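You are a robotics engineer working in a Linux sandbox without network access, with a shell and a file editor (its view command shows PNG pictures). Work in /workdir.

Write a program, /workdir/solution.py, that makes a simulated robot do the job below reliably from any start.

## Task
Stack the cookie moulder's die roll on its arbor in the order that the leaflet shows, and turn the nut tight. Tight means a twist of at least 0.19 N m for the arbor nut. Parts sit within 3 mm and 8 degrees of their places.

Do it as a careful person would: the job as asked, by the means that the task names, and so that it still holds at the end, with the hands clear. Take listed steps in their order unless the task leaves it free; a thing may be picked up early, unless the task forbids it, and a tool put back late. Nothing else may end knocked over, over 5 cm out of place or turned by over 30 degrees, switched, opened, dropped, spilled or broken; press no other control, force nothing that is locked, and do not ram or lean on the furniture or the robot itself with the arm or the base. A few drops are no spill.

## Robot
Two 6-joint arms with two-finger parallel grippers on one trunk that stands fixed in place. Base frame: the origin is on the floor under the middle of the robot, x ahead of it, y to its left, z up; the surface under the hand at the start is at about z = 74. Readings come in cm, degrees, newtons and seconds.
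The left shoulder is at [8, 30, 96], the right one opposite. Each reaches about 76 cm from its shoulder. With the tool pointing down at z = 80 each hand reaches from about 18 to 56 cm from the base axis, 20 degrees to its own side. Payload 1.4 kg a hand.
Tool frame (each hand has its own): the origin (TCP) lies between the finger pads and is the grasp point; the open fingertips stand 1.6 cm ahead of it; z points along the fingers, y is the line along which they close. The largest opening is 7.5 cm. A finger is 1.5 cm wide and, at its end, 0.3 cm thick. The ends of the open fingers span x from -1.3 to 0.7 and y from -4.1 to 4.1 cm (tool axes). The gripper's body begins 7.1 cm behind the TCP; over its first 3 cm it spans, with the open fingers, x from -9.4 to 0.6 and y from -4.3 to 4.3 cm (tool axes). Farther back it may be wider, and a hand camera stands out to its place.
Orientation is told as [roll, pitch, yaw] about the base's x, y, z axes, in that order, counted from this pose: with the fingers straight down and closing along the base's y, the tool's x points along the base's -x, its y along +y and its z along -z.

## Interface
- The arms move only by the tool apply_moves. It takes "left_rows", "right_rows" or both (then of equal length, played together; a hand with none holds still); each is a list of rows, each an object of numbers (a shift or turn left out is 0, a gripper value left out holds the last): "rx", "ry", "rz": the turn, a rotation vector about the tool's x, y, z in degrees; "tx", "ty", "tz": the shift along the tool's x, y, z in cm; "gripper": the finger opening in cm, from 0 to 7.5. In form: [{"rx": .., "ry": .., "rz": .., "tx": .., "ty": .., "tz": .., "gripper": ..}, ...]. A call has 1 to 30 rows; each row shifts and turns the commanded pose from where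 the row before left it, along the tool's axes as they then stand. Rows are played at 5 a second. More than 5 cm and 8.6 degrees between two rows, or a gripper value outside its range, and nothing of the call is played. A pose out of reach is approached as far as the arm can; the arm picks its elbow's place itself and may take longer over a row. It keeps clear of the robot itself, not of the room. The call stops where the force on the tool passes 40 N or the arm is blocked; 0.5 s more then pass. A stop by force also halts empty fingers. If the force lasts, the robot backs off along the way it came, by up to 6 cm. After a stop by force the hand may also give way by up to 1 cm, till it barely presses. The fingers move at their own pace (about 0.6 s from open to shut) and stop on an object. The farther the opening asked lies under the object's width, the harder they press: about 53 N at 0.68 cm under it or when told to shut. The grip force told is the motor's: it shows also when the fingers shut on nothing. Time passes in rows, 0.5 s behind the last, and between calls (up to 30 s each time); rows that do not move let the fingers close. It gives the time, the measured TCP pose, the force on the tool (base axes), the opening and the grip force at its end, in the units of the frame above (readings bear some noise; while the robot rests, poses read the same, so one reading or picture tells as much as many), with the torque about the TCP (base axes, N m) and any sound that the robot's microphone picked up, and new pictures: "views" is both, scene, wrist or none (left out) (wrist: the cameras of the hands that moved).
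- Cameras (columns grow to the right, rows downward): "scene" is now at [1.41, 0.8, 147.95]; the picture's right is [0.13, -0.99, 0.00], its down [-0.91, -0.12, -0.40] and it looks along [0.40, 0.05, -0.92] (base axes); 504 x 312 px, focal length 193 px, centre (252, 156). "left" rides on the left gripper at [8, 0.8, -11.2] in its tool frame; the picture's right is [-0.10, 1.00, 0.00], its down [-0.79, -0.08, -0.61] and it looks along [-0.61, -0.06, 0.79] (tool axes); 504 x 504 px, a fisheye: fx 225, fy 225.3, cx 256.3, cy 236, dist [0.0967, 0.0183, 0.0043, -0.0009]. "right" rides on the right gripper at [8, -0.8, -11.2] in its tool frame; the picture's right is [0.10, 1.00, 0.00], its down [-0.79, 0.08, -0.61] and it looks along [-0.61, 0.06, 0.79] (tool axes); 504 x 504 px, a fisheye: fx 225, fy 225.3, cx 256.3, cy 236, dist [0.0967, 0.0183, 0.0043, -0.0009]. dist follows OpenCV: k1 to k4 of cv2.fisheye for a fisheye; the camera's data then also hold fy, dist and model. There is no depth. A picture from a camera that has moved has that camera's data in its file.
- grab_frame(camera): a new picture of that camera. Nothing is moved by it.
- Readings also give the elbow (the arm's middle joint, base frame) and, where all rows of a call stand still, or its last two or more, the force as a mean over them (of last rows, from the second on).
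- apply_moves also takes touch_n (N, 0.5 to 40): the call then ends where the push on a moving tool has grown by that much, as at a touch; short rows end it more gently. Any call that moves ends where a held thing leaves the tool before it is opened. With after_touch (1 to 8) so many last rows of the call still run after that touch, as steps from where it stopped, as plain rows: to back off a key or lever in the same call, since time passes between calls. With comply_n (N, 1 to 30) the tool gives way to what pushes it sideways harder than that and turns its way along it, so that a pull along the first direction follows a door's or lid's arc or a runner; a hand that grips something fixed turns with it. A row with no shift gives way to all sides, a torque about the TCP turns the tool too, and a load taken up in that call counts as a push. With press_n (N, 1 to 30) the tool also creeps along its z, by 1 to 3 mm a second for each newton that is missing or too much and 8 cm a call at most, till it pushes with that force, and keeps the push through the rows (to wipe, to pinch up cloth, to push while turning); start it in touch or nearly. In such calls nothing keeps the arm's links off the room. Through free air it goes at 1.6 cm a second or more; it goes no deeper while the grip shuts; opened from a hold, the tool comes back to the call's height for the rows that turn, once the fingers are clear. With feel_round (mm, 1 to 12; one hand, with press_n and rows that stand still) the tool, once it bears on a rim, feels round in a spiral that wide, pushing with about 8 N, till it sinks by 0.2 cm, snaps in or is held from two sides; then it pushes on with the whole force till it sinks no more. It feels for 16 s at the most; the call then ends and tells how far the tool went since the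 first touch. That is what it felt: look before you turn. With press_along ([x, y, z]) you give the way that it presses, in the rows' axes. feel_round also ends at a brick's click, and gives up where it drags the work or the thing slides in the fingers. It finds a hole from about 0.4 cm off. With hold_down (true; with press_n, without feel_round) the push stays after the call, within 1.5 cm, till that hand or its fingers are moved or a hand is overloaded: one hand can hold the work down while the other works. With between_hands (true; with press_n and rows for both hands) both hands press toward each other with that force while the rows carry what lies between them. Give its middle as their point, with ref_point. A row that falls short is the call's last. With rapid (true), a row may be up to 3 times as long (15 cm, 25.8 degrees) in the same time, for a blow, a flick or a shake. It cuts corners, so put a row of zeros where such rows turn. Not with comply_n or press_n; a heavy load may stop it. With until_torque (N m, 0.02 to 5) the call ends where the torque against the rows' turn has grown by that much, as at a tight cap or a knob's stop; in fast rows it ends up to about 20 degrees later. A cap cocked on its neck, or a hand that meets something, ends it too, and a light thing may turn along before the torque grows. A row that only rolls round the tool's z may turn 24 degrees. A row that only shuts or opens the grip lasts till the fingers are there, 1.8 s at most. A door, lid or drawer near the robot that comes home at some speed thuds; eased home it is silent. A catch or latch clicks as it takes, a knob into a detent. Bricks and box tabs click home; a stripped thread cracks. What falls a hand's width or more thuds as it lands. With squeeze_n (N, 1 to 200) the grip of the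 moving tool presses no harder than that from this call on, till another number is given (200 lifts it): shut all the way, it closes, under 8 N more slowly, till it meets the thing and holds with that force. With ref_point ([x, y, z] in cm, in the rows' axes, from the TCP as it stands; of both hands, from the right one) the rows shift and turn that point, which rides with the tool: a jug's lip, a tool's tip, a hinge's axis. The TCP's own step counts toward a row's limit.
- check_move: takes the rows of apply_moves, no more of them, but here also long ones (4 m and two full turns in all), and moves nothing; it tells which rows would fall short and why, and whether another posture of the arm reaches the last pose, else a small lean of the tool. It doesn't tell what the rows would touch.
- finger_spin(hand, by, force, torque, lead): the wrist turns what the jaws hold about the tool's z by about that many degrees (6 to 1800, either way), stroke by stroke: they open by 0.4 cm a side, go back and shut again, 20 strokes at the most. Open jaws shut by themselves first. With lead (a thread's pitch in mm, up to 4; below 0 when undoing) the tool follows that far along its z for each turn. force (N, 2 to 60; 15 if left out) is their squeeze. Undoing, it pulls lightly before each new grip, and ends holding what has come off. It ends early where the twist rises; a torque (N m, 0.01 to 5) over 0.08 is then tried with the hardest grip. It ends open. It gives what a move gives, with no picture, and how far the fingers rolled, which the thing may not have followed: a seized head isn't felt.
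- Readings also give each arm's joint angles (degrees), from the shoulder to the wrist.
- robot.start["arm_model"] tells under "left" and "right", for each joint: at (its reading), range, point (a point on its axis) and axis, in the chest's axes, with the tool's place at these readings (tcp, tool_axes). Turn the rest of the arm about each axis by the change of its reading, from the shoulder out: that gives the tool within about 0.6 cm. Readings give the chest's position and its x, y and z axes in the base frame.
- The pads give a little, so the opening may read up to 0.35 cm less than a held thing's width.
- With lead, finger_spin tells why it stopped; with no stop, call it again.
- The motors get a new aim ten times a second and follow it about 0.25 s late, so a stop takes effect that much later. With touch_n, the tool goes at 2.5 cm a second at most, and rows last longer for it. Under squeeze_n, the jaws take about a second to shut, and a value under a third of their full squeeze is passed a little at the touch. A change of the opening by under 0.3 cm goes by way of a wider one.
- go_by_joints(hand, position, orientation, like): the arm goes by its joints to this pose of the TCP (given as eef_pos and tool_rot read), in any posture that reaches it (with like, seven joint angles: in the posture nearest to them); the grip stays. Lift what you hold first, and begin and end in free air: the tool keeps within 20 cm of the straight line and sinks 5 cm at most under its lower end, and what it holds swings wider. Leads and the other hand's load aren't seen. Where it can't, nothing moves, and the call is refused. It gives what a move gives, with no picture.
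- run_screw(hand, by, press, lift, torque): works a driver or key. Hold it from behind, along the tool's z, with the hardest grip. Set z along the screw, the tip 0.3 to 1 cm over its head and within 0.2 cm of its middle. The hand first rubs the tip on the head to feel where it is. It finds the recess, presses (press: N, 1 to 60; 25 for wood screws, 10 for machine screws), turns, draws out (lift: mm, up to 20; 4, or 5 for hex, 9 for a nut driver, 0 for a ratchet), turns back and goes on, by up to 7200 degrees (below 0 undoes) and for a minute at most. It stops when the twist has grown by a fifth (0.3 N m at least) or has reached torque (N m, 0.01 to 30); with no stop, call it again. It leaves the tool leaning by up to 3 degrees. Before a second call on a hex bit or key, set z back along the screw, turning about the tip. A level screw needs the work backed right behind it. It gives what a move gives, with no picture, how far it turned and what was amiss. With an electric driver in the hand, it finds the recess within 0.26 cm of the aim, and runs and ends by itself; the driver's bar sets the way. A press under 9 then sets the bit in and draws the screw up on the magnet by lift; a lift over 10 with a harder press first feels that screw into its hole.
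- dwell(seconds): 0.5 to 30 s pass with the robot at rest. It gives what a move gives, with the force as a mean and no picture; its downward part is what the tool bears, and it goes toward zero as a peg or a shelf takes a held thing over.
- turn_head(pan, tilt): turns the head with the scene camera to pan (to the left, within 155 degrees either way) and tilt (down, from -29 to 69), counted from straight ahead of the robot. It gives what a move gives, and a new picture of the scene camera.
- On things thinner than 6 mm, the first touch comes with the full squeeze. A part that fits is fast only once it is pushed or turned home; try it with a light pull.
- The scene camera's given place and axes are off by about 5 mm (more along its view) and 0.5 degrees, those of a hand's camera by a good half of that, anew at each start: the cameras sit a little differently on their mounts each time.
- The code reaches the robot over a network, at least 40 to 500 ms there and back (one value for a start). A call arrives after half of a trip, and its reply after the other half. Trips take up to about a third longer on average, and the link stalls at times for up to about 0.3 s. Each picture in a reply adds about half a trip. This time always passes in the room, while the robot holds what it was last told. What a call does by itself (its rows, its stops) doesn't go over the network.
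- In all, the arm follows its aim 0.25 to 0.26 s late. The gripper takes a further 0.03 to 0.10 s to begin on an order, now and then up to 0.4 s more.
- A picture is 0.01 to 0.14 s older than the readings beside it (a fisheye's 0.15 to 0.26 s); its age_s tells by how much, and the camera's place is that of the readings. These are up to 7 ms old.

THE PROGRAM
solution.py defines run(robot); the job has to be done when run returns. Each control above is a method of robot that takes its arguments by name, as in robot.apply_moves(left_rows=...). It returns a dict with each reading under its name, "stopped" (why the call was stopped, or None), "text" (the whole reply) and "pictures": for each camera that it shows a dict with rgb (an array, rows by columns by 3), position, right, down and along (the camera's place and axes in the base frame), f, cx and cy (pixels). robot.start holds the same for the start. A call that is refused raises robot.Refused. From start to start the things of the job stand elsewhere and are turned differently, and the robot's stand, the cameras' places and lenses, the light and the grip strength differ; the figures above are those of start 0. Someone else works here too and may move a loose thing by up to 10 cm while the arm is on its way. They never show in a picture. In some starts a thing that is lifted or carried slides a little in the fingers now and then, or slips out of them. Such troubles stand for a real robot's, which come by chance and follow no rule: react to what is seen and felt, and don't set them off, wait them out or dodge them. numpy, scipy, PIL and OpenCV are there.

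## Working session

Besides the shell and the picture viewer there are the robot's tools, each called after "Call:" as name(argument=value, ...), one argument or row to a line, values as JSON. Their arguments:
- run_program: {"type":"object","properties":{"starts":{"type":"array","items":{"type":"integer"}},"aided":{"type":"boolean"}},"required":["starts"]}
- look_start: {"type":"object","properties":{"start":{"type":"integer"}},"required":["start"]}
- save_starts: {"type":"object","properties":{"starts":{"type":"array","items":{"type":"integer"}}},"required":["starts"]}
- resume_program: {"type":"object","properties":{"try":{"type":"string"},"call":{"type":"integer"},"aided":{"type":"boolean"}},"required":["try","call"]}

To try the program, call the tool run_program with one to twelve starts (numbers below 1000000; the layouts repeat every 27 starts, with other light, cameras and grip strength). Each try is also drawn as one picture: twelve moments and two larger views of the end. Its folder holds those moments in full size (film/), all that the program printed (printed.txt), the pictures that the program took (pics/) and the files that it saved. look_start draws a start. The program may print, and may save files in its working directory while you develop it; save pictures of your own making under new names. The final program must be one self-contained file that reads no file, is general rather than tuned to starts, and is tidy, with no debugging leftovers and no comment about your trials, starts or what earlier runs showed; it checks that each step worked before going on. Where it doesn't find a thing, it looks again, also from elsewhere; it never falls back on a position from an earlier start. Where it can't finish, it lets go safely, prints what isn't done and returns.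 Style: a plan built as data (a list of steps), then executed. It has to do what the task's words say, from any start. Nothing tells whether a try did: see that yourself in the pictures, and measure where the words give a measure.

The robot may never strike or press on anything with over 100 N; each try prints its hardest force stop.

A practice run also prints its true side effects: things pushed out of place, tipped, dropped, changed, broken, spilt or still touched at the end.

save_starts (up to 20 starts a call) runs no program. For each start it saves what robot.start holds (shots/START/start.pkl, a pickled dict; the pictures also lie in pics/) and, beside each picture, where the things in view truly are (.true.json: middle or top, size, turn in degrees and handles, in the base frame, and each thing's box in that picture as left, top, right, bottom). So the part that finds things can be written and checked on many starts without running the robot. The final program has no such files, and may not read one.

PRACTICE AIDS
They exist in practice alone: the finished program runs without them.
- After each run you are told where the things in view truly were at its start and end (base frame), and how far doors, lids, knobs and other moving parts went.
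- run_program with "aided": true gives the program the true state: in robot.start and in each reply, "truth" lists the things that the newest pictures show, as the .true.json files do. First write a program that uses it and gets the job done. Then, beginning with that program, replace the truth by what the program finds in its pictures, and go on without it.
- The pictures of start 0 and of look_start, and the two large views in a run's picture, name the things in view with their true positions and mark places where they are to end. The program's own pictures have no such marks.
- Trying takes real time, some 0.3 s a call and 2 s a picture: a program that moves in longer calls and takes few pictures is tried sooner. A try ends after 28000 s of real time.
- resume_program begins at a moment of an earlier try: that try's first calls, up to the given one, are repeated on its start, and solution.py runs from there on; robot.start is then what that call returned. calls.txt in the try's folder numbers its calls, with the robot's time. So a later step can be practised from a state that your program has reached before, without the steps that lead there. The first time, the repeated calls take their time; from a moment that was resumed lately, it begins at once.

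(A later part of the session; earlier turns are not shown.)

```bash
cd /workdir && cat src/70_job.py
```

```text
# ---------------------------------------------------------------- the job's steps

Grasp = namedtuple("Grasp", "cost arm thing azimuth tilt opening")
Stroke = namedtuple("Stroke", "cost arm grip first last")

FINGERTIP = np.array([(0.7, 0, 1.5), (-0.1, 0, 1.6)])
NUT_RESTS = STUD_TOP - 0.7      # the nut's height on the stud before its thread takes
NUT_OPENING = 2 * NUT.radius + 1.5
SQUEEZE = 40                    # N; the fingers slip on the nut before its thread is harmed
LIFT = 5.5                      # a part goes straight up by so much, clear of its neighbours
AWKWARD = 9.5                   # the cost of a grasp that is too close for comfort
TIGHT = 0.3                     # N m beyond the joints' friction; the task asks for 0.19


def grasp_pose(part, pose, azimuth, tilt):
    """The tool's pose on a level part: fingers at its rim, leaning `tilt` from the `azimuth` side."""
    facing_way = turn(np.asarray(azimuth, float)[..., None] * Z) @ turn(-tilt * Y) @ FINGERS_DOWN
    depth = min(part.height - max(part.under - 0.15, 0.2), 2.0)
    pinch = np.array([0, 0, 0.8]) if depth < 1.5 else np.array([-0.3, 0, 0.5])
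    lowest = carry(turn(-tilt * Y) @ FINGERS_DOWN, FINGERTIP - pinch)[:, 2].min()
    return shift(pose[:3, 3] + (part.height - depth - lowest) * Z) @ facing_way @ shift(-pinch)


def opening_for(part):
    return min(2 * part.radius + 2.2, OPEN)


def hover_height(part, grip):
    """How high a held part has to be for the hand's camera to see the stud's tip under it."""
    eye = carry(inverse(grip), CAMERA)
    return STUD_TOP + 0.9 + (part.radius + STUD_RADIUS) * eye[2] / (length(eye[:2]) - part.radius)


def longest_run(flags):
    """The slice of the longest stretch of true flags."""
    edges = np.flatnonzero(np.diff(np.r_[0, flags, 0])).reshape(-1, 2)
    return slice(*max(edges, key=np.ptp, default=(0, 0)))


class Job:
    def __init__(self, robot):
        self.robot, self.bench = robot, None
        self.arms = [Arm(robot, side) for side in SIDES]
        self.order, self.pan = [], 0
        self.spots, self.mistaken, self.failed = [], [], []
        self.surveyed = False

    # -------- getting about

    def travel(self, arm, goal):
        """Take the arm to these joint angles, clear of everything."""
        for margin in (3.0, 2.0, 1.2, 0.4):
            way = self.bench.route(arm, goal, margin)
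            if way is not None:
                return arm.sweep(way)
        raise Trouble(f"there is no free way for the {arm.side} arm")

    def park(self, but=None):
        for arm in self.arms:
            if arm is not but and not arm.parked:
                self.travel(arm, PARKED)

    def call_up(self, arm):
        """Make room for this arm, and see that its readings are corrected."""
        self.park(but=arm)
        if not arm.sighted and self.lookout(arm, 0) is not None and not any(self.hand_views([arm])):
            raise Unseen("the arbor is not to be made out from any side")

    def on_arbor(self, grip, height, yaw):
        """The tool's pose that holds a part on the arbor's axis."""
        return self.bench.arbor @ shift(height * Z) @ turn(np.asarray(yaw, float)[..., None] * Z) @ inverse(grip)

    def held_at(self, arm, grip):
        """The pose in the arbor's frame of what is held with this grip."""
        return inverse(self.bench.arbor) @ arm.tool @ grip

    def astride(self, arm, grip):
        """How far off the arbor's axis, and how high on it, is what is held with this grip."""
        x, y, z = self.held_at(arm, grip)[:3, 3]
        return math.hypot(x, y), z

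    def arbor_costs(self, arm, part, grip, yaws):
        """How awkward it is to put a part on at each of these yaws."""
        hover, low = (arm.angles_for(self.on_arbor(grip, height, yaws))
                      for height in (hover_height(part, grip), STUD_TOP - 6))
        return 0.02 * np.abs(hover[:, 5]) + 20 / np.maximum(np.minimum(leeway(hover), leeway(low)), 0.1)

    # -------- looking

    def head_view(self, pan):
        return Picture(self.robot.turn_head(pan=pan, tilt=62)["pictures"]["scene"])

    def sight_arbor(self, arm, picture):
        """Correct the arm's readings, and the picture's pose, by where the picture shows the arbor."""
        for rough in ((False, True) if arm.sighted else (True,)):
            fit = fit_arbor(picture, self.bench.arbor, self.bench.stack, rough)
            if fit.found > 0.55:
                arm.correct(self.bench.arbor @ inverse(fit.pose) @ arm.tool)
                picture.pose = arm.tool @ arm.mount
                return picture
        raise Unseen("the arbor is not to be made out")

    def sight_load(self, arm, picture):
        """See how the part sits in the fingers."""
        part, grip = arm.load
        fit = fit_held(picture, part, arm.tool, grip)
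        if fit.found < 0.5:
            raise Unseen(f"the {part.name} is not to be made out in the hand")
        arm.load = Load(part, inverse(arm.tool) @ fit.pose)
        hide_part(picture, part, fit.pose)

    def sight_loose(self, arm, thing, expected, reach):
        """The pose of a loose part before the hand, sought within `reach` of the expected one."""
        fit = fit_loose(arm.look(), thing.part, expected, reach)
        if fit.found < (0.46 if thing.part is SPACER else 0.57):
            self.mistaken.append(thing)
            self.bench.forget(thing)
            raise Unseen(f"the {thing.part.name} is not where it was")
        seen = thing._replace(pose=standing(*fit.pose[:2, 3]))
        if apart(seen, thing) > 2:
            self.bench.forget(thing)
            self.bench.loose.append(seen)
            raise Trouble(f"the {thing.part.name} has shifted and needs another grasp")
        return fit.pose

    def lookout(self, arm, aside):
        """Joint angles from which the hand's camera overlooks the arbor, or None."""
        foot = self.bench.arbor[:3, 3]
        facing_way = shift(foot + (STUD_TOP + 5) * Z) @ turn(heading(foot - shoulder(arm.side)) * Z)
        for tilt in (20, 25, 30, 35, 40, 45):
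            tool = facing_way @ shift([-2, aside, 0]) @ turn(-3 * aside * Z) @ turn(-tilt * Y) @ FINGERS_DOWN
            angles = arm.angles_for(tool)
            if leeway(angles) > 5 and self.bench.clearance(arm, angles)[0] > 2:
                return angles
        return None

    def hand_views(self, arms):
        """Pictures of the arbor and the bench round it from the hands, the nearer hand first."""
        for arm in sorted(arms, key=lambda arm: length(arm.tool[:3, 3] - self.bench.arbor[:3, 3])):
            for aside in (0, 9, -9):
                angles = self.lookout(arm, aside)
                if angles is not None:
                    self.park(but=arm)
                    self.travel(arm, angles)
                    with suppress(Unseen):
                        yield self.sight_arbor(arm, arm.look())

    def clear_view(self):
        for arm in self.arms:
            arm.anchor()
            arm.glide(shift(max(BENCH_Z + STUD_TOP + 5 - arm.tool[2, 3], 0) * Z) @ arm.tool, 2.5)
            arm.sweep([arm.angles, PARKED])

    def find_kit(self):
        """Find the arbor and the leaflet behind it, and read the order of the parts."""
        for self.pan in (0, -25, 25, -55, 55):
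            picture = self.head_view(self.pan)
            leaflet = find_leaflet(picture)
            arbor = find_arbor(picture, leaflet.pose)
            rings = read_leaflet(picture, leaflet.pose)
            if arbor.found > 0.65 and leaflet.found > 0.42 and rings:
                self.bench = Bench(arbor.pose, leaflet.pose)
                self.order = [part for _, part in sorted({**PANELS, **rings}.items())]
                return
        raise Trouble("the arbor and its leaflet are not to be found")

    def sure_of(self, part):
        return any(thing.part is part and thing.score > SURE_SCORE for thing in self.bench.loose)

    def survey(self):
        """Find the parts that are still loose; where the head's view leaves doubt, look from the hands too."""
        wanted = self.order[len(self.bench.stack):]
        sightings = [thing._replace(score=min(thing.score, SURE_SCORE + 0.02)) for thing in self.bench.loose]
        self.park()
        for views, picture in enumerate(chain([self.head_view(self.pan)], self.hand_views(self.arms)), 1):
            for count, part in enumerate(self.bench.stack):
                hide_part(picture, part, self.bench.arbor @ shift(seat(self.bench.stack[:count]) * Z))
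            for thing in find_parts(picture, self.bench):
                misses = sum(other.part is thing.part and apart(thing, other) < 1.5 for other in self.mistaken)
                sightings.append(thing._replace(score=thing.score - 0.2 * misses))
            self.bench.loose = choose_parts(sightings, wanted)
            all_seen = sum(thing.score > FAIR_SCORE for thing in self.bench.loose) == len(wanted)
            if self.sure_of(wanted[0]) and (all_seen or views > 2):
                break
        if not any(thing.part is wanted[0] for thing in self.bench.loose):
            raise Trouble(f"the {wanted[0].name} is not to be found")
        self.spots = self.spots or [thing.pose[:2, 3] for thing in self.bench.loose]
        self.surveyed = True

    # -------- picking up and setting down

    def grasps(self, bench, thing, for_arbor=True):
        """The ways to take a loose part, and with `for_arbor` only those in which it can go on the arbor."""
        part, pose, _ = thing
        for arm, tilt in product(self.arms, range(10, 46, 5)):
            azimuths = heading(pose[:3, 3] - shoulder(arm.side)) + span(100, 5)
            tools = grasp_pose(part, pose, azimuths, tilt)
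            postures = np.array([arm.angles_for(tools @ shift(-back * Z)) for back in (0, 3.5, 7)])
            rooms = np.minimum(leeway(postures).min(0), leeway(arm.angles_for(shift(LIFT * Z) @ tools)))
            costs = 0.1 * abs(tilt - 20) + 0.015 * np.abs(postures[0, :, 5]) + 20 / np.maximum(rooms, 1)
            if for_arbor:
                costs += np.sort(self.arbor_costs(arm, part, inverse(tools[0]) @ pose, span(180, 10)))[5]
            usable = (rooms > 4) & (costs < 15)
            if not usable.any():
                continue
            camera_gap = carry(tools[0], CAMERA_BALL[:3])[2] - CAMERA_BALL[3] - BENCH_Z
            for opening, cramp in ((opening_for(part), 0), (2 * part.radius + 1.2, 1.5)):
                gaps = np.min([bench.clearance(arm, angles[usable], opening, but=thing, floor=0)
                               for angles in postures], 0)
                for azimuth, cost, gap in zip(azimuths[usable], costs[usable], np.minimum(gaps, camera_gap)):
                    if gap > -0.3:
                        yield Grasp(cost + cramp + 6 / np.clip(gap + 0.4, 0.1, 4), arm, thing, azimuth, tilt, opening)

    def best_grasp(self, things, for_arbor):
        """The handiest grasp on one of these things, by an arm that is at work and unlike those that failed."""
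        def burden(grasp):
            alike = sum(other.arm is grasp.arm and apart(other.thing, grasp.thing) < 2
                        and abs(other.azimuth - grasp.azimuth) < 25 for other in self.failed)
            return grasp.cost + 3 * alike + 1.5 * grasp.arm.parked

        return min((grasp for thing in things for grasp in self.grasps(self.bench, thing, for_arbor)),
                   key=burden, default=None)

    def hardship(self, thing):
        """The cost of the best grasp on a loose part by the time its turn has come."""
        turn_of_part = len(self.order) - 1 - self.order[::-1].index(thing.part)
        later = Bench(self.bench.arbor, self.bench.leaflet, self.order[:turn_of_part])
        return min((grasp.cost for grasp in self.grasps(later, thing)), default=np.inf)

    def walled_in(self):
        return [thing for thing in self.bench.loose if self.hardship(thing) > AWKWARD]

    def make_room(self):
        """Move the parts that the growing stack would wall in to where they can be got at."""
        for arm in self.arms:
            if not arm.sighted and self.walled_in():
                with suppress(Unseen):
                    self.call_up(arm)
        for _ in range(3):
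            if not self.surveyed:
                self.survey()
            grasp = self.best_grasp(self.walled_in(), False)
            if grasp is None or grasp.cost > self.hardship(grasp.thing) - 3:
                return
            self.set_down(self.pick(grasp))

    def fetch(self, part):
        """Pick a part up for the arbor, first moving it if it lies where that can't be done."""
        for _ in range(2):
            if not self.surveyed or not self.sure_of(part):
                self.survey()
            things = [thing for thing in self.bench.loose if thing.part is part]
            grasp = self.best_grasp(things, True)
            if grasp:
                return self.pick(grasp)
            grasp = self.best_grasp(things, False)
            if grasp:
                self.set_down(self.pick(grasp))
        raise Trouble(f"neither hand can get at the {part.name}")

    def pick(self, grasp):
        _, arm, thing, azimuth, tilt, opening = grasp
        part, pose, _ = thing
        self.call_up(arm)
        self.failed.append(grasp)
        arm.grip(opening)
        self.travel(arm, arm.angles_for(grasp_pose(part, pose, azimuth, tilt) @ shift(-7 * Z)))
        pose = self.sight_loose(arm, thing, pose, 2.5)
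        arm.glide(grasp_pose(part, pose, azimuth, tilt) @ shift(-2.5 * Z), 1.5, free=True)
        pose = self.sight_loose(arm, thing, pose, 0.6)
        goal = grasp_pose(part, pose, azimuth, tilt)
        arm.glide(shift(0.1 * Z) @ goal, 0.7)
        arm.settle(goal, 0.15, 2)
        grip = inverse(arm.tool) @ pose
        grip[1, 3] = 0
        arm.grip(0, squeeze_n=SQUEEZE)
        self.bench.forget(thing)
        if not arm.holds(part):
            self.bench.presume(part, pose)
            arm.grip(opening)
            arm.glide(goal @ shift(-7 * Z))
            raise Trouble(f"the fingers missed the {part.name}")
        arm.load = Load(part, grip)
        arm.glide(shift(LIFT * Z) @ arm.tool)
        self.failed.pop()
        return arm

    def set_down(self, arm):
        """Set the held part on a free piece of the bench, one from which it can go on the arbor if there is any."""
        part, grip = arm.load
        ways = []
        for one, other in combinations_with_replacement(self.spots, 2):
            place = standing(*(one + other) / 2)
            tools = place @ turn(span(180, 15)[:, None] * Z) @ inverse(grip)
            low, high = (arm.angles_for(shift(rise * Z) @ tools) for rise in (0, LIFT))
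            gaps = self.bench.clearance(arm, low, opening_for(part), arm.load, floor=0)
            rooms = np.minimum(np.minimum(leeway(low), leeway(high)) / 6, gaps)
            if rooms.max() > 1:
                ways.append((12 / rooms.max(), Loose(part, place), tools[np.argmax(rooms)]))
        if not ways:
            raise Trouble(f"there is no room to set the {part.name} down")
        ways = sorted(ways, key=lambda way: way[0])[:12]
        tool = min(ways, key=lambda way: way[0] + min(self.hardship(way[1]), 99))[2]
        self.travel(arm, arm.angles_for(shift(LIFT * Z) @ tool))
        arm.glide(shift(-0.3 * Z) @ tool, 0.5)
        self.bench.presume(part, arm.tool @ grip)
        arm.load, self.surveyed = None, False
        arm.grip(opening_for(part))
        arm.glide(shift(LIFT * Z) @ tool, 1.5)

    # -------- putting parts on

    def hover(self, arm):
        """Bring the held part over the stud, and tell the yaw at which it is to go on."""
        part = arm.load.part
        yaws = np.arange(30, 360, 60) if part.hexed else span(180, 5)
        yaw = yaws[np.argmin(self.arbor_costs(arm, part, arm.load.grip, yaws))]
        for aside in (0, 3.5, -3.5):
            def goal():
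                return self.on_arbor(arm.load.grip, hover_height(*arm.load), yaw) @ shift(aside * Y)

            with suppress(Unseen):
                for _ in range(3):
                    self.travel(arm, arm.checked(goal()))
                    picture = arm.look()
                    self.sight_load(arm, picture)
                    self.sight_arbor(arm, picture)
                    if length((goal() - arm.tool)[:3, 3]) < 0.9 and lean(self.held_at(arm, arm.load.grip)) < 2.5:
                        return yaw
        raise Trouble(f"the {part.name} cannot be lined up with the stud")

    def give_way(self, arm, grip):
        """The grip, put right by how far the shaft pushes the held part aside."""
        held = self.held_at(arm, grip)
        push = held[:3, 3] * [1, 1, 0]
        return grip @ shift(-0.8 * max(length(push) - 0.2, 0) * unit(push) @ held[:3, :3])

    def slide_on(self, arm):
        """Lead the held part down the shaft as far as the hand can go, and let it slide home."""
        yaw = self.hover(arm)
        part, grip = arm.load
        arm.glide(self.on_arbor(grip, STUD_TOP + 0.6, yaw), 0.6, free=True)
        arm.settle(self.on_arbor(grip, STUD_TOP + 0.4, yaw), 0.12, 4)
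        heights, tip = np.arange(STUD_TOP, 0, -0.1), carry(self.bench.arbor, STUD_TOP * Z)
        clear = [carry(inverse(self.on_arbor(grip, height, yaw)), tip)[2] > -6.1 for height in heights]
        lowest = max(heights[clear].min(), seat(self.bench.stack) + 0.1)
        for height in np.linspace(STUD_TOP, lowest, math.ceil((STUD_TOP - lowest) / 1.4) + 1)[1:]:
            for twist in (0, 3, -3, 7, -7, 12, -12, 20, -20, 30, -30):
                arm.glide(self.on_arbor(grip, height, yaw + twist), 0.45)
                off_axis, reached = self.astride(arm, arm.load.grip)
                if off_axis > 1.5:
                    raise Trouble(f"the {part.name} is pushed aside")
                grip = self.give_way(arm, grip)
                if reached < height + 0.6:
                    yaw += twist
                    break
            else:
                raise Trouble(f"the {part.name} sticks on the arbor")
        self.leave_on(arm)
        arm.grip(opening_for(part))
        arm.glide(self.on_arbor(grip, hover_height(part, grip), yaw), 1.5)

    def find_stud(self, arm, yaw):
        """Lower the nut till it drops onto the stud, and tell its grip then.

        The camera is least sure of the nut's distance, so further tries go nearer and farther.
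        """
        toward_camera = unit(carry(inverse(arm.load.grip), CAMERA) * [1, 1, 0])
        for nearer in (0, 0.2, -0.2, 0, 0.4, -0.4):
            grip = arm.load.grip @ shift(nearer * toward_camera)
            arm.glide(self.on_arbor(grip, STUD_TOP + 0.6, yaw), 0.5, free=True)
            arm.settle(self.on_arbor(grip, STUD_TOP + 0.4, yaw), 0.1, 6)
            arm.glide(self.on_arbor(grip, NUT_RESTS - 0.2, yaw), 0.2)
            off_axis, height = self.astride(arm, arm.load.grip)
            if off_axis < 0.7 and height < NUT_RESTS + 0.35:
                return grip
            arm.glide(shift((STUD_TOP + 1 - height) * Z) @ arm.tool, 0.5)
        raise Trouble("the nut does not go onto the stud")

    def start_nut(self, arm):
        """Set the nut on the stud and turn it till its thread has taken."""
        yaw = self.hover(arm)
        grip = self.find_stud(arm, yaw)
        self.leave_on(arm)
        path = arm.angles_for(self.on_arbor(grip, NUT_RESTS - 0.1, yaw - np.arange(0, 91, 7.5)))
        path = path[:max(np.cumprod(leeway(path) > 3).sum(), 1)]
        arm.follow(path)
        arm.grip(opening_for(NUT))
        arm.follow(path[::-1])
        arm.glide(self.on_arbor(grip, hover_height(NUT, grip), yaw))

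    def leave_on(self, arm):
        self.bench.stack.append(arm.load.part)
        arm.load = None

    def stacked_height(self, arm=None):
        """How high on the arbor its last part is seen, first by this arm from where it is; None if nowhere."""
        pictures = self.hand_views(self.arms)
        if arm:
            with suppress(Unseen):
                pictures = chain([self.sight_arbor(arm, arm.look())], pictures)
        for picture in islice(pictures, 4):
            fit = fit_stacked(picture, self.bench.arbor, self.bench.stack)
            if fit.found > 0.6:
                return (inverse(self.bench.arbor) @ fit.pose)[2, 3]
        return None

    def put_on(self, panel_number):
        """Put the part of one of the leaflet's panels on the arbor, and see that it is there."""
        stack, below = self.bench.stack, self.order[:panel_number - 2]
        part, arm = self.order[len(below)], None
        if len(stack) == len(below):
            arm = next((arm for arm in self.arms if arm.load), None) or self.fetch(part)
            (self.start_nut if part is NUT else self.slide_on)(arm)
        height = self.stacked_height(arm)
        if height is None:
            stack.pop()
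            raise Trouble(f"the {part.name} is not on the arbor")
        if height > (NUT_RESTS if part is NUT else seat(below)) + 0.45:
            raise Trouble(f"the {part.name} has not gone home")

    # -------- turning the nut

    def strokes(self, height):
        """The ways to turn the nut: with which arm and grip, and between which yaws."""
        yaws = np.arange(270, -270, -7.5)
        for arm, tilt in product(self.arms, range(10, 46, 5)):
            grip = inverse(grasp_pose(NUT, np.eye(4), 0, tilt))
            low, high = (arm.angles_for(self.on_arbor(grip, height + rise, yaws)) for rise in (-1, 3))
            room = np.minimum(leeway(low), leeway(high))
            free = longest_run((room > 4) & (self.bench.clearance(arm, low) > 0.3))
            spare = max(free.stop - free.start - 24, 0)
            chosen = yaws[free][spare // 2:][:24]
            if len(chosen) > 5:
                cost = 0.1 * abs(tilt - 15) + 240 / len(chosen) + 20 / room[free].max()
                yield Stroke(cost, arm, grip, chosen[0], chosen[-1])

    def swing(self, stroke, height, yaw, **options):
        """Turn the hand about the arbor to this yaw."""
        _, arm, grip, first, last = stroke
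        middle = (first + last) / 2
        now = middle + wrap(heading(self.held_at(arm, grip)[:2, 0]) - middle)
        yaws = np.linspace(now, yaw, int(abs(yaw - now) / 7.8) + 2)[1:]
        arm.follow(arm.checked(self.on_arbor(grip, height, yaws)), **options)

    def tighten(self):
        """Turn the nut down stroke by stroke till it is tight, and see that it sits on the collar."""
        home, height = seat(self.bench.stack[:-1]), self.stacked_height()
        stroke = min(self.strokes(height or home), key=lambda stroke: stroke.cost, default=None)
        if height is None or stroke is None:
            raise Trouble("the nut is out of sight or reach")
        _, arm, grip, first, last = stroke
        middle = (first + last) / 2
        self.call_up(arm)
        arm.grip(NUT_OPENING)
        self.travel(arm, arm.checked(self.on_arbor(grip, height + 3, middle)))
        self.sight_arbor(arm, arm.look())
        arm.glide(self.on_arbor(grip, height + 0.1, middle), 0.6, free=True)
        arm.settle(self.on_arbor(grip, height, middle), 0.12, 4)
        for _ in range(int(11 * 360 / (first - last))):
            self.swing(stroke, height, first, free=True, opening=NUT_OPENING)
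            height = max(height - PITCH * (first - last) / 360, home)
            try:
                self.swing(stroke, height, last, opening=0, squeeze_n=SQUEEZE, until_torque=0.25)
                may_be_tight = height == home
            except Stopped:
                may_be_tight = True
            if not arm.holds(NUT):
                raise Trouble("the fingers missed the nut")
            if may_be_tight and all(self.nut_twist(stroke, height) > TIGHT for _ in range(2)):
                break
        else:
            raise Trouble("the nut does not come tight")
        arm.grip(NUT_OPENING)
        arm.glide(self.on_arbor(grip, height + 3, middle))
        height = self.stacked_height(arm)
        if height is None or height > home + 0.3:
            raise Trouble("the nut does not sit on the collar")

    def nut_twist(self, stroke, height):
        """The most that the nut resists some short turns, beyond the twist of such a turn with open fingers."""
        arm, middle, twists = stroke.arm, (stroke.first + stroke.last) / 2, []
        self.swing(stroke, height, middle + 18, free=True, opening=NUT_OPENING)
        self.swing(stroke, height, middle + 12)
        idle = arm.torque[2]
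        arm.grip(0, squeeze_n=SQUEEZE)
        for ahead in (6, 0, -6, -12):
            self.swing(stroke, height, middle + ahead)
            twists.append(arm.torque[2] - idle)
        arm.ease()
        return max(twists)

    # -------- when a step goes wrong

    def recover(self, keep_hold):
        """Free the hand that was at work, keeping a held part only if `keep_hold`, and look anew."""
        self.surveyed = False
        for arm in self.arms:
            if arm.parked and not arm.load:
                continue
            arm.anchor()
            if arm.load:
                off_axis, height = self.astride(arm, arm.load.grip)
                over_arbor = off_axis < 4
                if arm.holds(arm.load.part):
                    if over_arbor:
                        arm.glide(shift(max(STUD_TOP + 1.5 - height, 0) * Z) @ arm.tool, 0.7)
                    if not keep_hold:
                        self.set_down(arm)
                    continue
                if over_arbor:
                    self.leave_on(arm)
                arm.load = None
            if arm.shut:
                arm.grip(max(arm.opening + 1.5, NUT_OPENING))


# ---------------------------------------------------------------- the plan

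Step = namedtuple("Step", "name action arguments", defaults=[()])

PLAN = [Step("take the hands out of the head's view", Job.clear_view),
        Step("find the arbor and read the leaflet", Job.find_kit),
        Step("find the loose parts", Job.survey),
        Step("free the parts that the stack would wall in", Job.make_room),
        *(Step(f"put on the part of panel {number}", Job.put_on, (number,)) for number in range(2, 11)),
        Step("turn the nut tight", Job.tighten),
        Step("take the hands clear", Job.park)]
TRIES = 8


def run(robot):
    job = Job(robot)
    for done, step in enumerate(PLAN):
        for attempt in range(TRIES):
            try:
                if attempt:
                    job.recover(keep_hold=attempt % 2 == 1)
                step.action(job, *step.arguments)
                break
            except (Trouble, robot.Refused) as trouble:
                print(f"{step.name}: {trouble}")
        else:
            with suppress(Trouble, robot.Refused):
                job.recover(keep_hold=False)
                job.park()
            print("Not done:", "; ".join(step.name for step in PLAN[done:]))
            return
    print("The die roll is stacked and its nut is tight.")
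```

```bash
cd /workdir && cat src/50_arm.py src/40_bench.py
```

```text
# ---------------------------------------------------------------- driving an arm

class Trouble(Exception):
    """A step did not work out."""


class Stopped(Trouble):
    """The robot ended a move early."""


class Unseen(Trouble):
    """A thing is not to be made out in a picture."""


class Arm:
    """One arm. Its `angles` are the readings; its poses are put right by the last sight of the arbor."""

    def __init__(self, robot, side):
        self.robot, self.side, self.load, self.shut = robot, side, None, False
        self.offset, self.nudge, self.sighted = np.zeros(6), np.zeros(3), False
        self.note(robot.start)
        self.aim, self.lead = self.angles, np.array([-DRAG, DRAG])
        picture = Picture(robot.start["pictures"][side])
        self.mount = inverse(fit_fingers(picture, self.tool, self.opening).pose) @ picture.pose

    @property
    def tool(self):
        return self.tool_at(self.angles)

    @property
    def parked(self):
        return np.abs(self.angles - PARKED).max() < 12

    def links(self, angles):
        return [shift(self.nudge) @ pose for pose in links(self.side, angles + self.offset)]

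    def tool_at(self, angles):
        return self.links(angles)[-1]

    def angles_for(self, tool):
        return angles_for(self.side, shift(-self.nudge) @ tool) - self.offset

    def correct(self, tool):
        """Put the readings right so that they give this pose, by the least errors of the joints and a shift."""
        def misses(offset):
            pose = tool_at(self.side, self.angles + offset)
            return np.r_[offset / 2, (pose[:3, 3] - tool[:3, 3]) / 0.9, turn_of(inverse(tool) @ pose) / 0.02]

        self.offset, self.sighted = least_squares(misses, np.zeros(6)).x, True
        self.nudge = tool[:3, 3] - tool_at(self.side, self.angles + self.offset)[:3, 3]

    def note(self, reply):
        pose = shift(reply[f"{self.side}_eef_pos"])
        pose[:3, :3] = Rotation.from_euler("xyz", reply[f"{self.side}_tool_rot"], degrees=True).as_matrix()
        self.angles = angles_for(self.side, pose @ FINGERS_DOWN)
        self.opening, self.torque = reply[f"{self.side}_grip_width"], reply[f"{self.side}_ft_torque"]

    def anchor(self):
        """Aim the motors where the arm is, so that their aim is known."""
        pose, self.aim = tool_at(self.side, self.angles) @ FINGERS_DOWN, self.angles
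        with suppress(self.robot.Refused):
            self.note(self.robot.go_by_joints(
                hand=self.side, position=pose[:3, 3].tolist(), like=np.insert(self.angles, 2, 0).tolist(),
                orientation=Rotation.from_matrix(pose[:3, :3]).as_euler("xyz", degrees=True).tolist()))

    def call(self, rows, **options):
        if "gripper" in rows[0]:
            self.shut = rows[0]["gripper"] == 0
        reply = self.robot.apply_moves(**{f"{self.side}_rows": rows}, **options)
        self.note(reply)
        if reply["stopped"] or f"{self.side} hand out of reach" in reply["text"]:
            self.aim = self.angles
            raise Stopped(f"the {self.side} arm was stopped: {reply['stopped'] or 'out of reach'}")
        return reply

    def play(self, aims, opening=None, **options):
        """Send the motors through these aims, one row for each; the fingers go to `opening` first."""
        for first in range(0, len(aims), 29):
            batch = np.vstack([self.aim, aims[first:first + 29]])
            poses = tool_at(self.side, batch)
            rows = [dict(zip(("tx", "ty", "tz", "rx", "ry", "rz"), map(float, (*step[:3, 3], *turn_of(step)))))
                    for step in inverse(poses[:-1]) @ poses[1:]]
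            if opening is not None and not first:
                rows.insert(0, {"gripper": opening})
            self.aim = batch[-1]
            self.call(rows, **options)

    def follow(self, path, free=False, **options):
        """Go through these postures, leading each joint by what its friction holds it back.

        After a way through `free` air, a share of what was missed goes into the next move.
        """
        aims, mark = [], self.angles
        lead = np.clip(self.aim - self.angles, self.lead[0], self.lead[1])
        for angles in path:
            moves = np.abs(angles - mark) > 0.04
            lead = np.where(moves, np.where(angles > mark, self.lead[1], self.lead[0]), lead)
            mark = np.where(moves, angles, mark)
            aims.append(angles + lead)
        self.play(spaced(self.side, np.vstack([self.aim, aims])), **options)
        if free:
            self.aim = self.aim + 0.3 * (self.angles - path[-1])

    def sweep(self, way):
        """Go through free air by way of these postures, gently at both ends."""
        fine = np.vstack([way[0], spaced(self.side, way, 0.25, 0.5)])
        times = np.linspace(0, 1, len(fine) // 12 + 4)[1:]
        eased = 0.5 * times + 0.25 * (1 - np.cos(math.pi * times))
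        self.follow(fine[np.round(eased * (len(fine) - 1)).astype(int)], free=True)

    def glide(self, goal, pace=1.0, **options):
        """Take the tool straight to a pose, `pace` cm to a row."""
        self.follow(self.checked(line(self.tool, goal, pace)), **options)

    def checked(self, tools):
        angles = self.angles_for(tools)
        if leeway(angles).min() < -1:
            raise Trouble(f"a pose is out of the {self.side} arm's reach")
        return angles

    def settle(self, goal, tolerance, rounds):
        """Work the joints against their friction until the tool is at the goal; for free air only."""
        wanted, lead, joints = self.checked(goal), self.lead.copy(), np.arange(6)
        for _ in range(rounds):
            miss = wanted - self.angles
            if length(goal[:3, 3] - self.tool[:3, 3]) < tolerance and np.abs(miss).max() < 0.2 + 2 * tolerance:
                break
            moves, way, before = np.abs(miss) > 0.3 * tolerance / LEVER, (miss > 0).astype(int), self.angles
            self.play(spaced(self.side, [self.aim, np.where(moves, wanted + lead[way, joints], self.aim)]))
            prod = (np.abs(self.angles - before) < 0.03) * 0.08 * np.sign(miss)
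            lead[way, joints] = np.where(moves, self.aim - self.angles + prod, lead[way, joints])
        self.lead += 0.3 * (np.clip(lead, -2 * DRAG, 2 * DRAG) - self.lead)

    def ease(self):
        """Stop pressing on what the hand touches."""
        self.play(spaced(self.side, [self.aim, self.angles]))

    def holds(self, part):
        return abs(self.opening + 0.2 - 2 * part.radius) < 0.45

    def grip(self, opening, **options):
        self.call([{"gripper": float(np.clip(opening, 0, OPEN))}], **options)

    def look(self):
        """The hand camera's picture, with the hand itself left out."""
        shot = self.call([{}], views="wrist")["pictures"][self.side]
        picture = Picture(shot, self.tool @ self.mount)
        hide_hand(picture, self.tool, self.opening)
        return picture


def line(start, goal, pace):
    """Tool poses on the straight way from start to goal, without the start."""
    spin, way = turn_of(inverse(start) @ goal), goal[:3, 3] - start[:3, 3]
    shares = np.linspace(0, 1, int(max(length(way), length(spin) / 4) / pace) + 2)[1:, None]
    return shift(shares * way) @ start @ turn(shares * spin)


def spaced(side, way, shift_limit=4.8, turn_limit=8.4):
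    """The postures after the first, filled in so that the tool's steps keep within the limits."""
    way = np.asarray(way)
    while True:
        poses = tool_at(side, way)
        steps = inverse(poses[:-1]) @ poses[1:]
        turns = np.degrees(Rotation.from_matrix(steps[:, :3, :3]).magnitude())
        counts = np.ceil(np.maximum(length(steps[:, :3, 3]) / shift_limit, turns / turn_limit) + 1e-9).astype(int)
        if counts.max() == 1:
            return way[1:]
        way = np.vstack([way[:1]] + [np.linspace(a, b, count + 1)[1:] for a, b, count in zip(way, way[1:], counts)])


# ---------------------------------------------------------------- what stands where

# Balls (x, y, z, radius) that enclose the arm's pieces, each in the piece's own frame.
FINGER_BALLS = np.array([(x, radius - 0.1, z, radius)
                         for z, back, radius, count in ((1.3, -0.6, 0.25, 2), (0.5, -1.3, 0.35, 3), (-0.5, -2, 0.5, 3),
                                                        (-1.8, -3, 0.7, 3), (-3.3, -4.2, 1, 3), (-5.3, -5.8, 1.4, 3))
                         for x in np.linspace(0.7 - radius, back + radius, count)] + [(-6.5, 1, -6.6, 1.6)])
CAMERA_BALL = (8.9, 0, -12.2, 2.7)
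BODY_BALLS = np.array([(x, y, -8.9, 1.9) for x in (-1.2, -4.4, -7.6) for y in (-3.2, 0, 3.2)]
                      + [(-4.4, 0, -12, 3.1), (-4.4, 0, -16, 3.3), CAMERA_BALL, (5, 0, -12.6, 1.5)])
WRIST_BALLS = np.array([(0, 0, 0, 3.5), (3.5, 0, 0, 3.3), (7, 0, 0, 3.3), (4, 0, 4.5, 3.3), (0, 0, 7.4, 3.8)])
FOREARM_BALLS = np.array([(-6, 0, z, 3.8) for z in (4, 8, 12, 16, 20)])
OPEN = 7.5

Loose = namedtuple("Loose", "part pose score", defaults=[0.0])
Load = namedtuple("Load", "part grip")


def hand_balls(opening, load):
    finger = FINGER_BALLS + [0, opening / 2, 0, 0]
    balls = [finger, finger * [1, -1, 1, 1], BODY_BALLS]
    if load:
        half = load.part.height / 2
        ring = corners_round(load.part.radius - half, np.arange(0, 360, 45), half)
        balls.append(np.c_[carry(load.grip, ring), np.full(len(ring), half)])
    return np.concatenate(balls)


def outside(beyond):
    """The distance from a box, given how far beyond each pair of its sides a point lies."""
    return length(np.maximum(beyond, 0)) + np.minimum(beyond.max(-1), 0)


class Bench:
    """The arbor with its stack, the loose parts and the leaflet, as last seen."""

    def __init__(self, arbor, leaflet, stack=()):
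        self.arbor, self.leaflet, self.stack, self.loose = arbor, leaflet, list(stack), []

    def forget(self, thing):
        self.loose = [other for other in self.loose if other is not thing]

    def presume(self, part, pose):
        """Keep in mind that a part should lie about here, till a look tells more."""
        self.loose.append(Loose(part, standing(*pose[:2, 3]), LEAST_SCORE + 0.2))

    def columns(self, but=None):
        """The round things in the way as upright cylinders (x, y, radius, top)."""
        foot = self.arbor[:2, 3]
        columns = [(*foot, radius, BENCH_Z + top) for radius, _, top in stack_cylinders(self.stack)]
        columns += [(*thing.pose[:2, 3], thing.part.radius, BENCH_Z + thing.part.height)
                    for thing in self.loose if thing is not but]
        return np.array(columns)

    def clearance(self, arm, angles, opening=OPEN, load=None, but=None, floor=BENCH_Z):
        """How far the arm stays from everything, for each row of joint angles."""
        pieces = list(zip(arm.links(np.atleast_2d(angles)), (FOREARM_BALLS, WRIST_BALLS, hand_balls(opening, load))))
        centres = np.concatenate([carry(pose, balls[:, :3]) for pose, balls in pieces], 1)
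        radii = np.concatenate([balls[:, 3] for _, balls in pieces])
        columns = self.columns(but)
        beyond = np.stack([length(centres[..., None, :2] - columns[:, :2]) - columns[:, 2],
                           centres[..., 2:] - columns[:, 3]], -1)
        behind, _, up = np.moveaxis(carry(inverse(self.leaflet), centres), -1, 0)
        slope = math.radians(LEAFLET_LEAN)
        gaps = [outside(beyond).min(-1),
                outside(np.abs(carry(inverse(self.arbor), centres)) - [*PLATE_HALF, BOLT_TOP - 0.3]),
                np.maximum(up * math.sin(slope) - behind * math.cos(slope), up - LEAFLET_TOP),
                centres[..., 2] - floor,
                outside(centres[..., ::2] - BASE_CORNER),
                length(centres[..., :2]) - TRUNK_RADIUS]
        return (np.min(gaps, 0) - radii).min(-1)

    def route(self, arm, goal, margin):
        """Joint angles for the arm to pass through on its way to the goal, or None."""
        nodes = np.concatenate([[arm.angles, goal], escapes(arm, arm.angles), escapes(arm, goal), [READY]])
        room = self.clearance(arm, nodes, arm.opening, arm.load)
        keep = (leeway(nodes) > 1) & (room > margin)
        keep[:2] = True
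        nodes, room = nodes[keep], np.minimum(room[keep] - 0.1, margin)
        places = arm.tool_at(nodes)[:, :3, 3]
        cost = length(places[:, None] - places) + 0.2 * np.abs(nodes[:, None] - nodes).max(-1) + 3
        free = set()
        while True:
            total, before = dijkstra(cost, indices=0, return_predecessors=True)
            if np.isinf(total[1]):
                return None
            way = [1]
            while way[0]:
                way.insert(0, before[way[0]])
            for a, b in zip(way, way[1:]):
                if (a, b) not in free:
                    steps = np.linspace(nodes[a], nodes[b], int(cost[a, b]))
                    walked = np.linspace(0, cost[a, b], len(steps))
                    needed = np.minimum(np.minimum(room[a] + 0.25 * walked, room[b] + 0.25 * walked[::-1]), margin)
                    if (self.clearance(arm, steps, arm.opening, arm.load) < needed).any():
                        cost[a, b] = cost[b, a] = np.inf
                        break
                    free.add((a, b))
            else:
                return nodes[way]


def escapes(arm, angles):
    """Postures above, behind and beside this one, with the tool turned as it is."""
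    tool = arm.tool_at(angles)
    inward = unit((shoulder(arm.side) - tool[:3, 3]) * [1, 1, 0])
    steps = grid([0, 6, 13], [-9, 0, 9], [0, 5, 11, 17, 23]) @ np.array([inward, np.cross(Z, inward), Z])
    return arm.angles_for(shift(steps) @ tool)
```

```bash
cd /workdir && cat dev/t80.py | head -60; ls runs 2>/dev/null | tail -5; ls
```

```text
import glob,re,pickle,numpy as np,sys
exec(open('dev/tv.py').read())
rows=[]
for d in sorted(glob.glob('runs/0*')):
    if int(d[5:8])<int(sys.argv[1]): continue
    try: T=open(d+'/trace.txt').read().splitlines()
    except Exception: continue
    cur=None
    for l in T:
        m=re.search(r'#(\d+) .*PICK (.*) \[(.*)\] (\w+) cost ([\d.]+) az ([-\d.]+) tilt (\d+)',l)
        if m:
            cur=dict(run=d[5:],n=int(m[1]),part=m[2],side=m[4],cost=float(m[5]),az=float(m[6]),tilt=int(m[7]),w=None,ev='',held=None,gripn=None); rows.append(cur); continue
        if cur is None: continue
        m=re.search(r'#(\d+) .*grip 0.00 ([-\d.]+)',l)
        if m and cur['w'] is None: cur['w']=float(m[2]); cur['gripn']=int(m[1])
        m=re.search(r'#(\d+) .*PRINT [^:]*: (.*)',l)
        if m and not cur['ev']:
            cur['ev']=('miss' if 'missed' in m[2] else 'slip+%d'%(int(m[1])-(cur['gripn'] or 0)) if 'left the tool' in m[2] else 'moved' if 'not where' in m[2] else m[2][:25])
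        m=re.search(r'#(\d+) .*fit '+cur['part']+r' ([\d.]+) d',l)
        if m and cur['w'] and cur['held'] is None and not cur['ev']: cur['held']=int(m[1])
        if 'STEP' in l: cur=None
    L=pickle.load(open(d+'/log.pkl','rb'))
    for r in rows:
        if r['run']==d[5:] and r['held']:
            e=[e for e in L if e[0]=='part' and e[1]==r['held']][0]
            exp,pose=e[5],e[6][0]; eye=(inverse(exp)@e[2])[:3,3]; fw=-unit(eye*[1,1,0]); dd=(inverse(exp)@pose)[:3,3]
            r['u'],r['v']=dd@fw,dd[2]
pickle.dump(rows,open('dev/picks2.pkl','wb'))
for part in ('spacer','end collar','arbor nut','drive gear','die ring'):
    for t in range(10,46,5):
        R=[r for r in rows if part in r['part'] and r['tilt']==t and r['w'] is not None]
        if not R: continue
        u=np.array([r['u'] for r in R if 'u' in r] or [np.nan]); v=np.array([r['v'] for r in R if 'u' in r] or [np.nan])
        print('%-10s tilt %d n %3d  u %.2f±%.2f [%.2f %.2f] v %.2f±%.2f '%(part,t,len(R),u.mean(),u.std(),u.min(),u.max(),v.mean(),v.std()),[r['ev'] for r in R if r['ev']])
038_start2076
038_start834
039_start2049
039_start2076
039_start834
dev
pics
runs
shots
solution.py
src
src_run019
src_run021
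src_run025
src_run029
start0
v
```

```bash
cd /workdir && python3 dev/t80.py 20 2>&1 | cut -c1-220; grep -n "FINGERTIP" src/*.py
```

```text
spacer     tilt 15 n   5  u -0.06±0.26 [-0.35 0.38] v 0.08±0.12  []
spacer     tilt 20 n  31  u -0.10±0.16 [-0.69 0.24] v 0.06±0.09  ['slip+1']
spacer     tilt 25 n  24  u -0.08±0.20 [-0.43 0.42] v 0.07±0.09  []
spacer     tilt 30 n  43  u 0.06±0.28 [-0.58 0.96] v 0.03±0.12  ['slip+1', 'slip+1']
spacer     tilt 35 n  68  u -0.02±0.22 [-0.66 0.80] v 0.07±0.13  ['slip+1', 'slip+17', 'slip+1']
spacer     tilt 40 n  50  u 0.10±0.25 [-0.36 0.91] v 0.03±0.13  ['miss', 'miss']
spacer     tilt 45 n  20  u 0.05±0.15 [-0.18 0.30] v 0.03±0.32  ['the spacer sticks on the ', 'the spacer sticks on the ', 'slip+1']
end collar tilt 20 n  10  u -0.00±0.11 [-0.23 0.18] v -0.05±0.14  []
end collar tilt 25 n   5  u 0.08±0.10 [-0.08 0.17] v 0.00±0.01  []
end collar tilt 30 n  13  u -0.01±0.14 [-0.35 0.14] v 0.05±0.07  []
end collar tilt 35 n  27  u -0.01±0.10 [-0.18 0.21] v 0.09±0.08  []
end collar tilt 40 n  15  u 0.01±0.13 [-0.16 0.28] v 0.04±0.08  []
arbor nut  tilt 20 n  12  u -0.06±0.09 [-0.24 0.09] v 0.01±0.17  ['slip+1']
arbor nut  tilt 25 n  10  u -0.03±0.12 [-0.22 0.15] v 0.09±0.11  ['slip+1', 'the left arm was stopped:']
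arbor nut  tilt 30 n  13  u -0.07±0.09 [-0.22 0.08] v 0.01±0.12  ['slip+1']
arbor nut  tilt 35 n  24  u 0.03±0.14 [-0.30 0.29] v 0.04±0.12  ['slip+2']
arbor nut  tilt 40 n  17  u -0.06±0.11 [-0.32 0.09] v 0.08±0.09  []
drive gear tilt 20 n  64  u 0.12±0.14 [-0.12 0.31] v -0.01±0.13  ['slip+1', 'slip+1', 'slip+2', 'slip+1']
drive gear tilt 25 n   6  u -0.01±0.12 [-0.16 0.14] v -0.03±0.06  ['slip+1']
drive gear tilt 30 n  23  u 0.03±0.14 [-0.29 0.27] v 0.02±0.10  []
drive gear tilt 35 n  25  u -0.01±0.15 [-0.38 0.34] v -0.00±0.10  ['slip+2']
drive gear tilt 40 n  10  u 0.10±0.20 [-0.13 0.54] v 0.00±0.14  ['a pose is out of the left']
die ring   tilt 15 n   6  u 0.04±0.09 [-0.07 0.15] v -0.11±0.16  []
die ring   tilt 20 n   3  u 0.08±0.07 [0.01 0.18] v 0.12±0.07  []
die ring   tilt 25 n  20  u -0.04±0.12 [-0.24 0.33] v 0.06±0.08  ['slip+1']
die ring   tilt 30 n  39  u -0.04±0.13 [-0.41 0.22] v 0.10±0.10  ['slip+1', 'slip+1', 'slip+1']
die ring   tilt 35 n  60  u -0.07±0.11 [-0.35 0.25] v 0.08±0.09  ['slip+2']
die ring   tilt 40 n  88  u -0.05±0.12 [-0.34 0.26] v 0.09±0.15  ['slip+1', 'slip+1', 'slip+2']
die ring   tilt 45 n   3  u -0.03±0.07 [-0.11 0.07] v 0.14±0.09  ['the blue die ring is push']
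src/70_job.py:8:FINGERTIP = np.array([(0.7, 0, 1.5), (-0.1, 0, 1.6)])
src/70_job.py:22:    lowest = carry(turn(-tilt * Y) @ FINGERS_DOWN, FINGERTIP - pinch)[:, 2].min()
```

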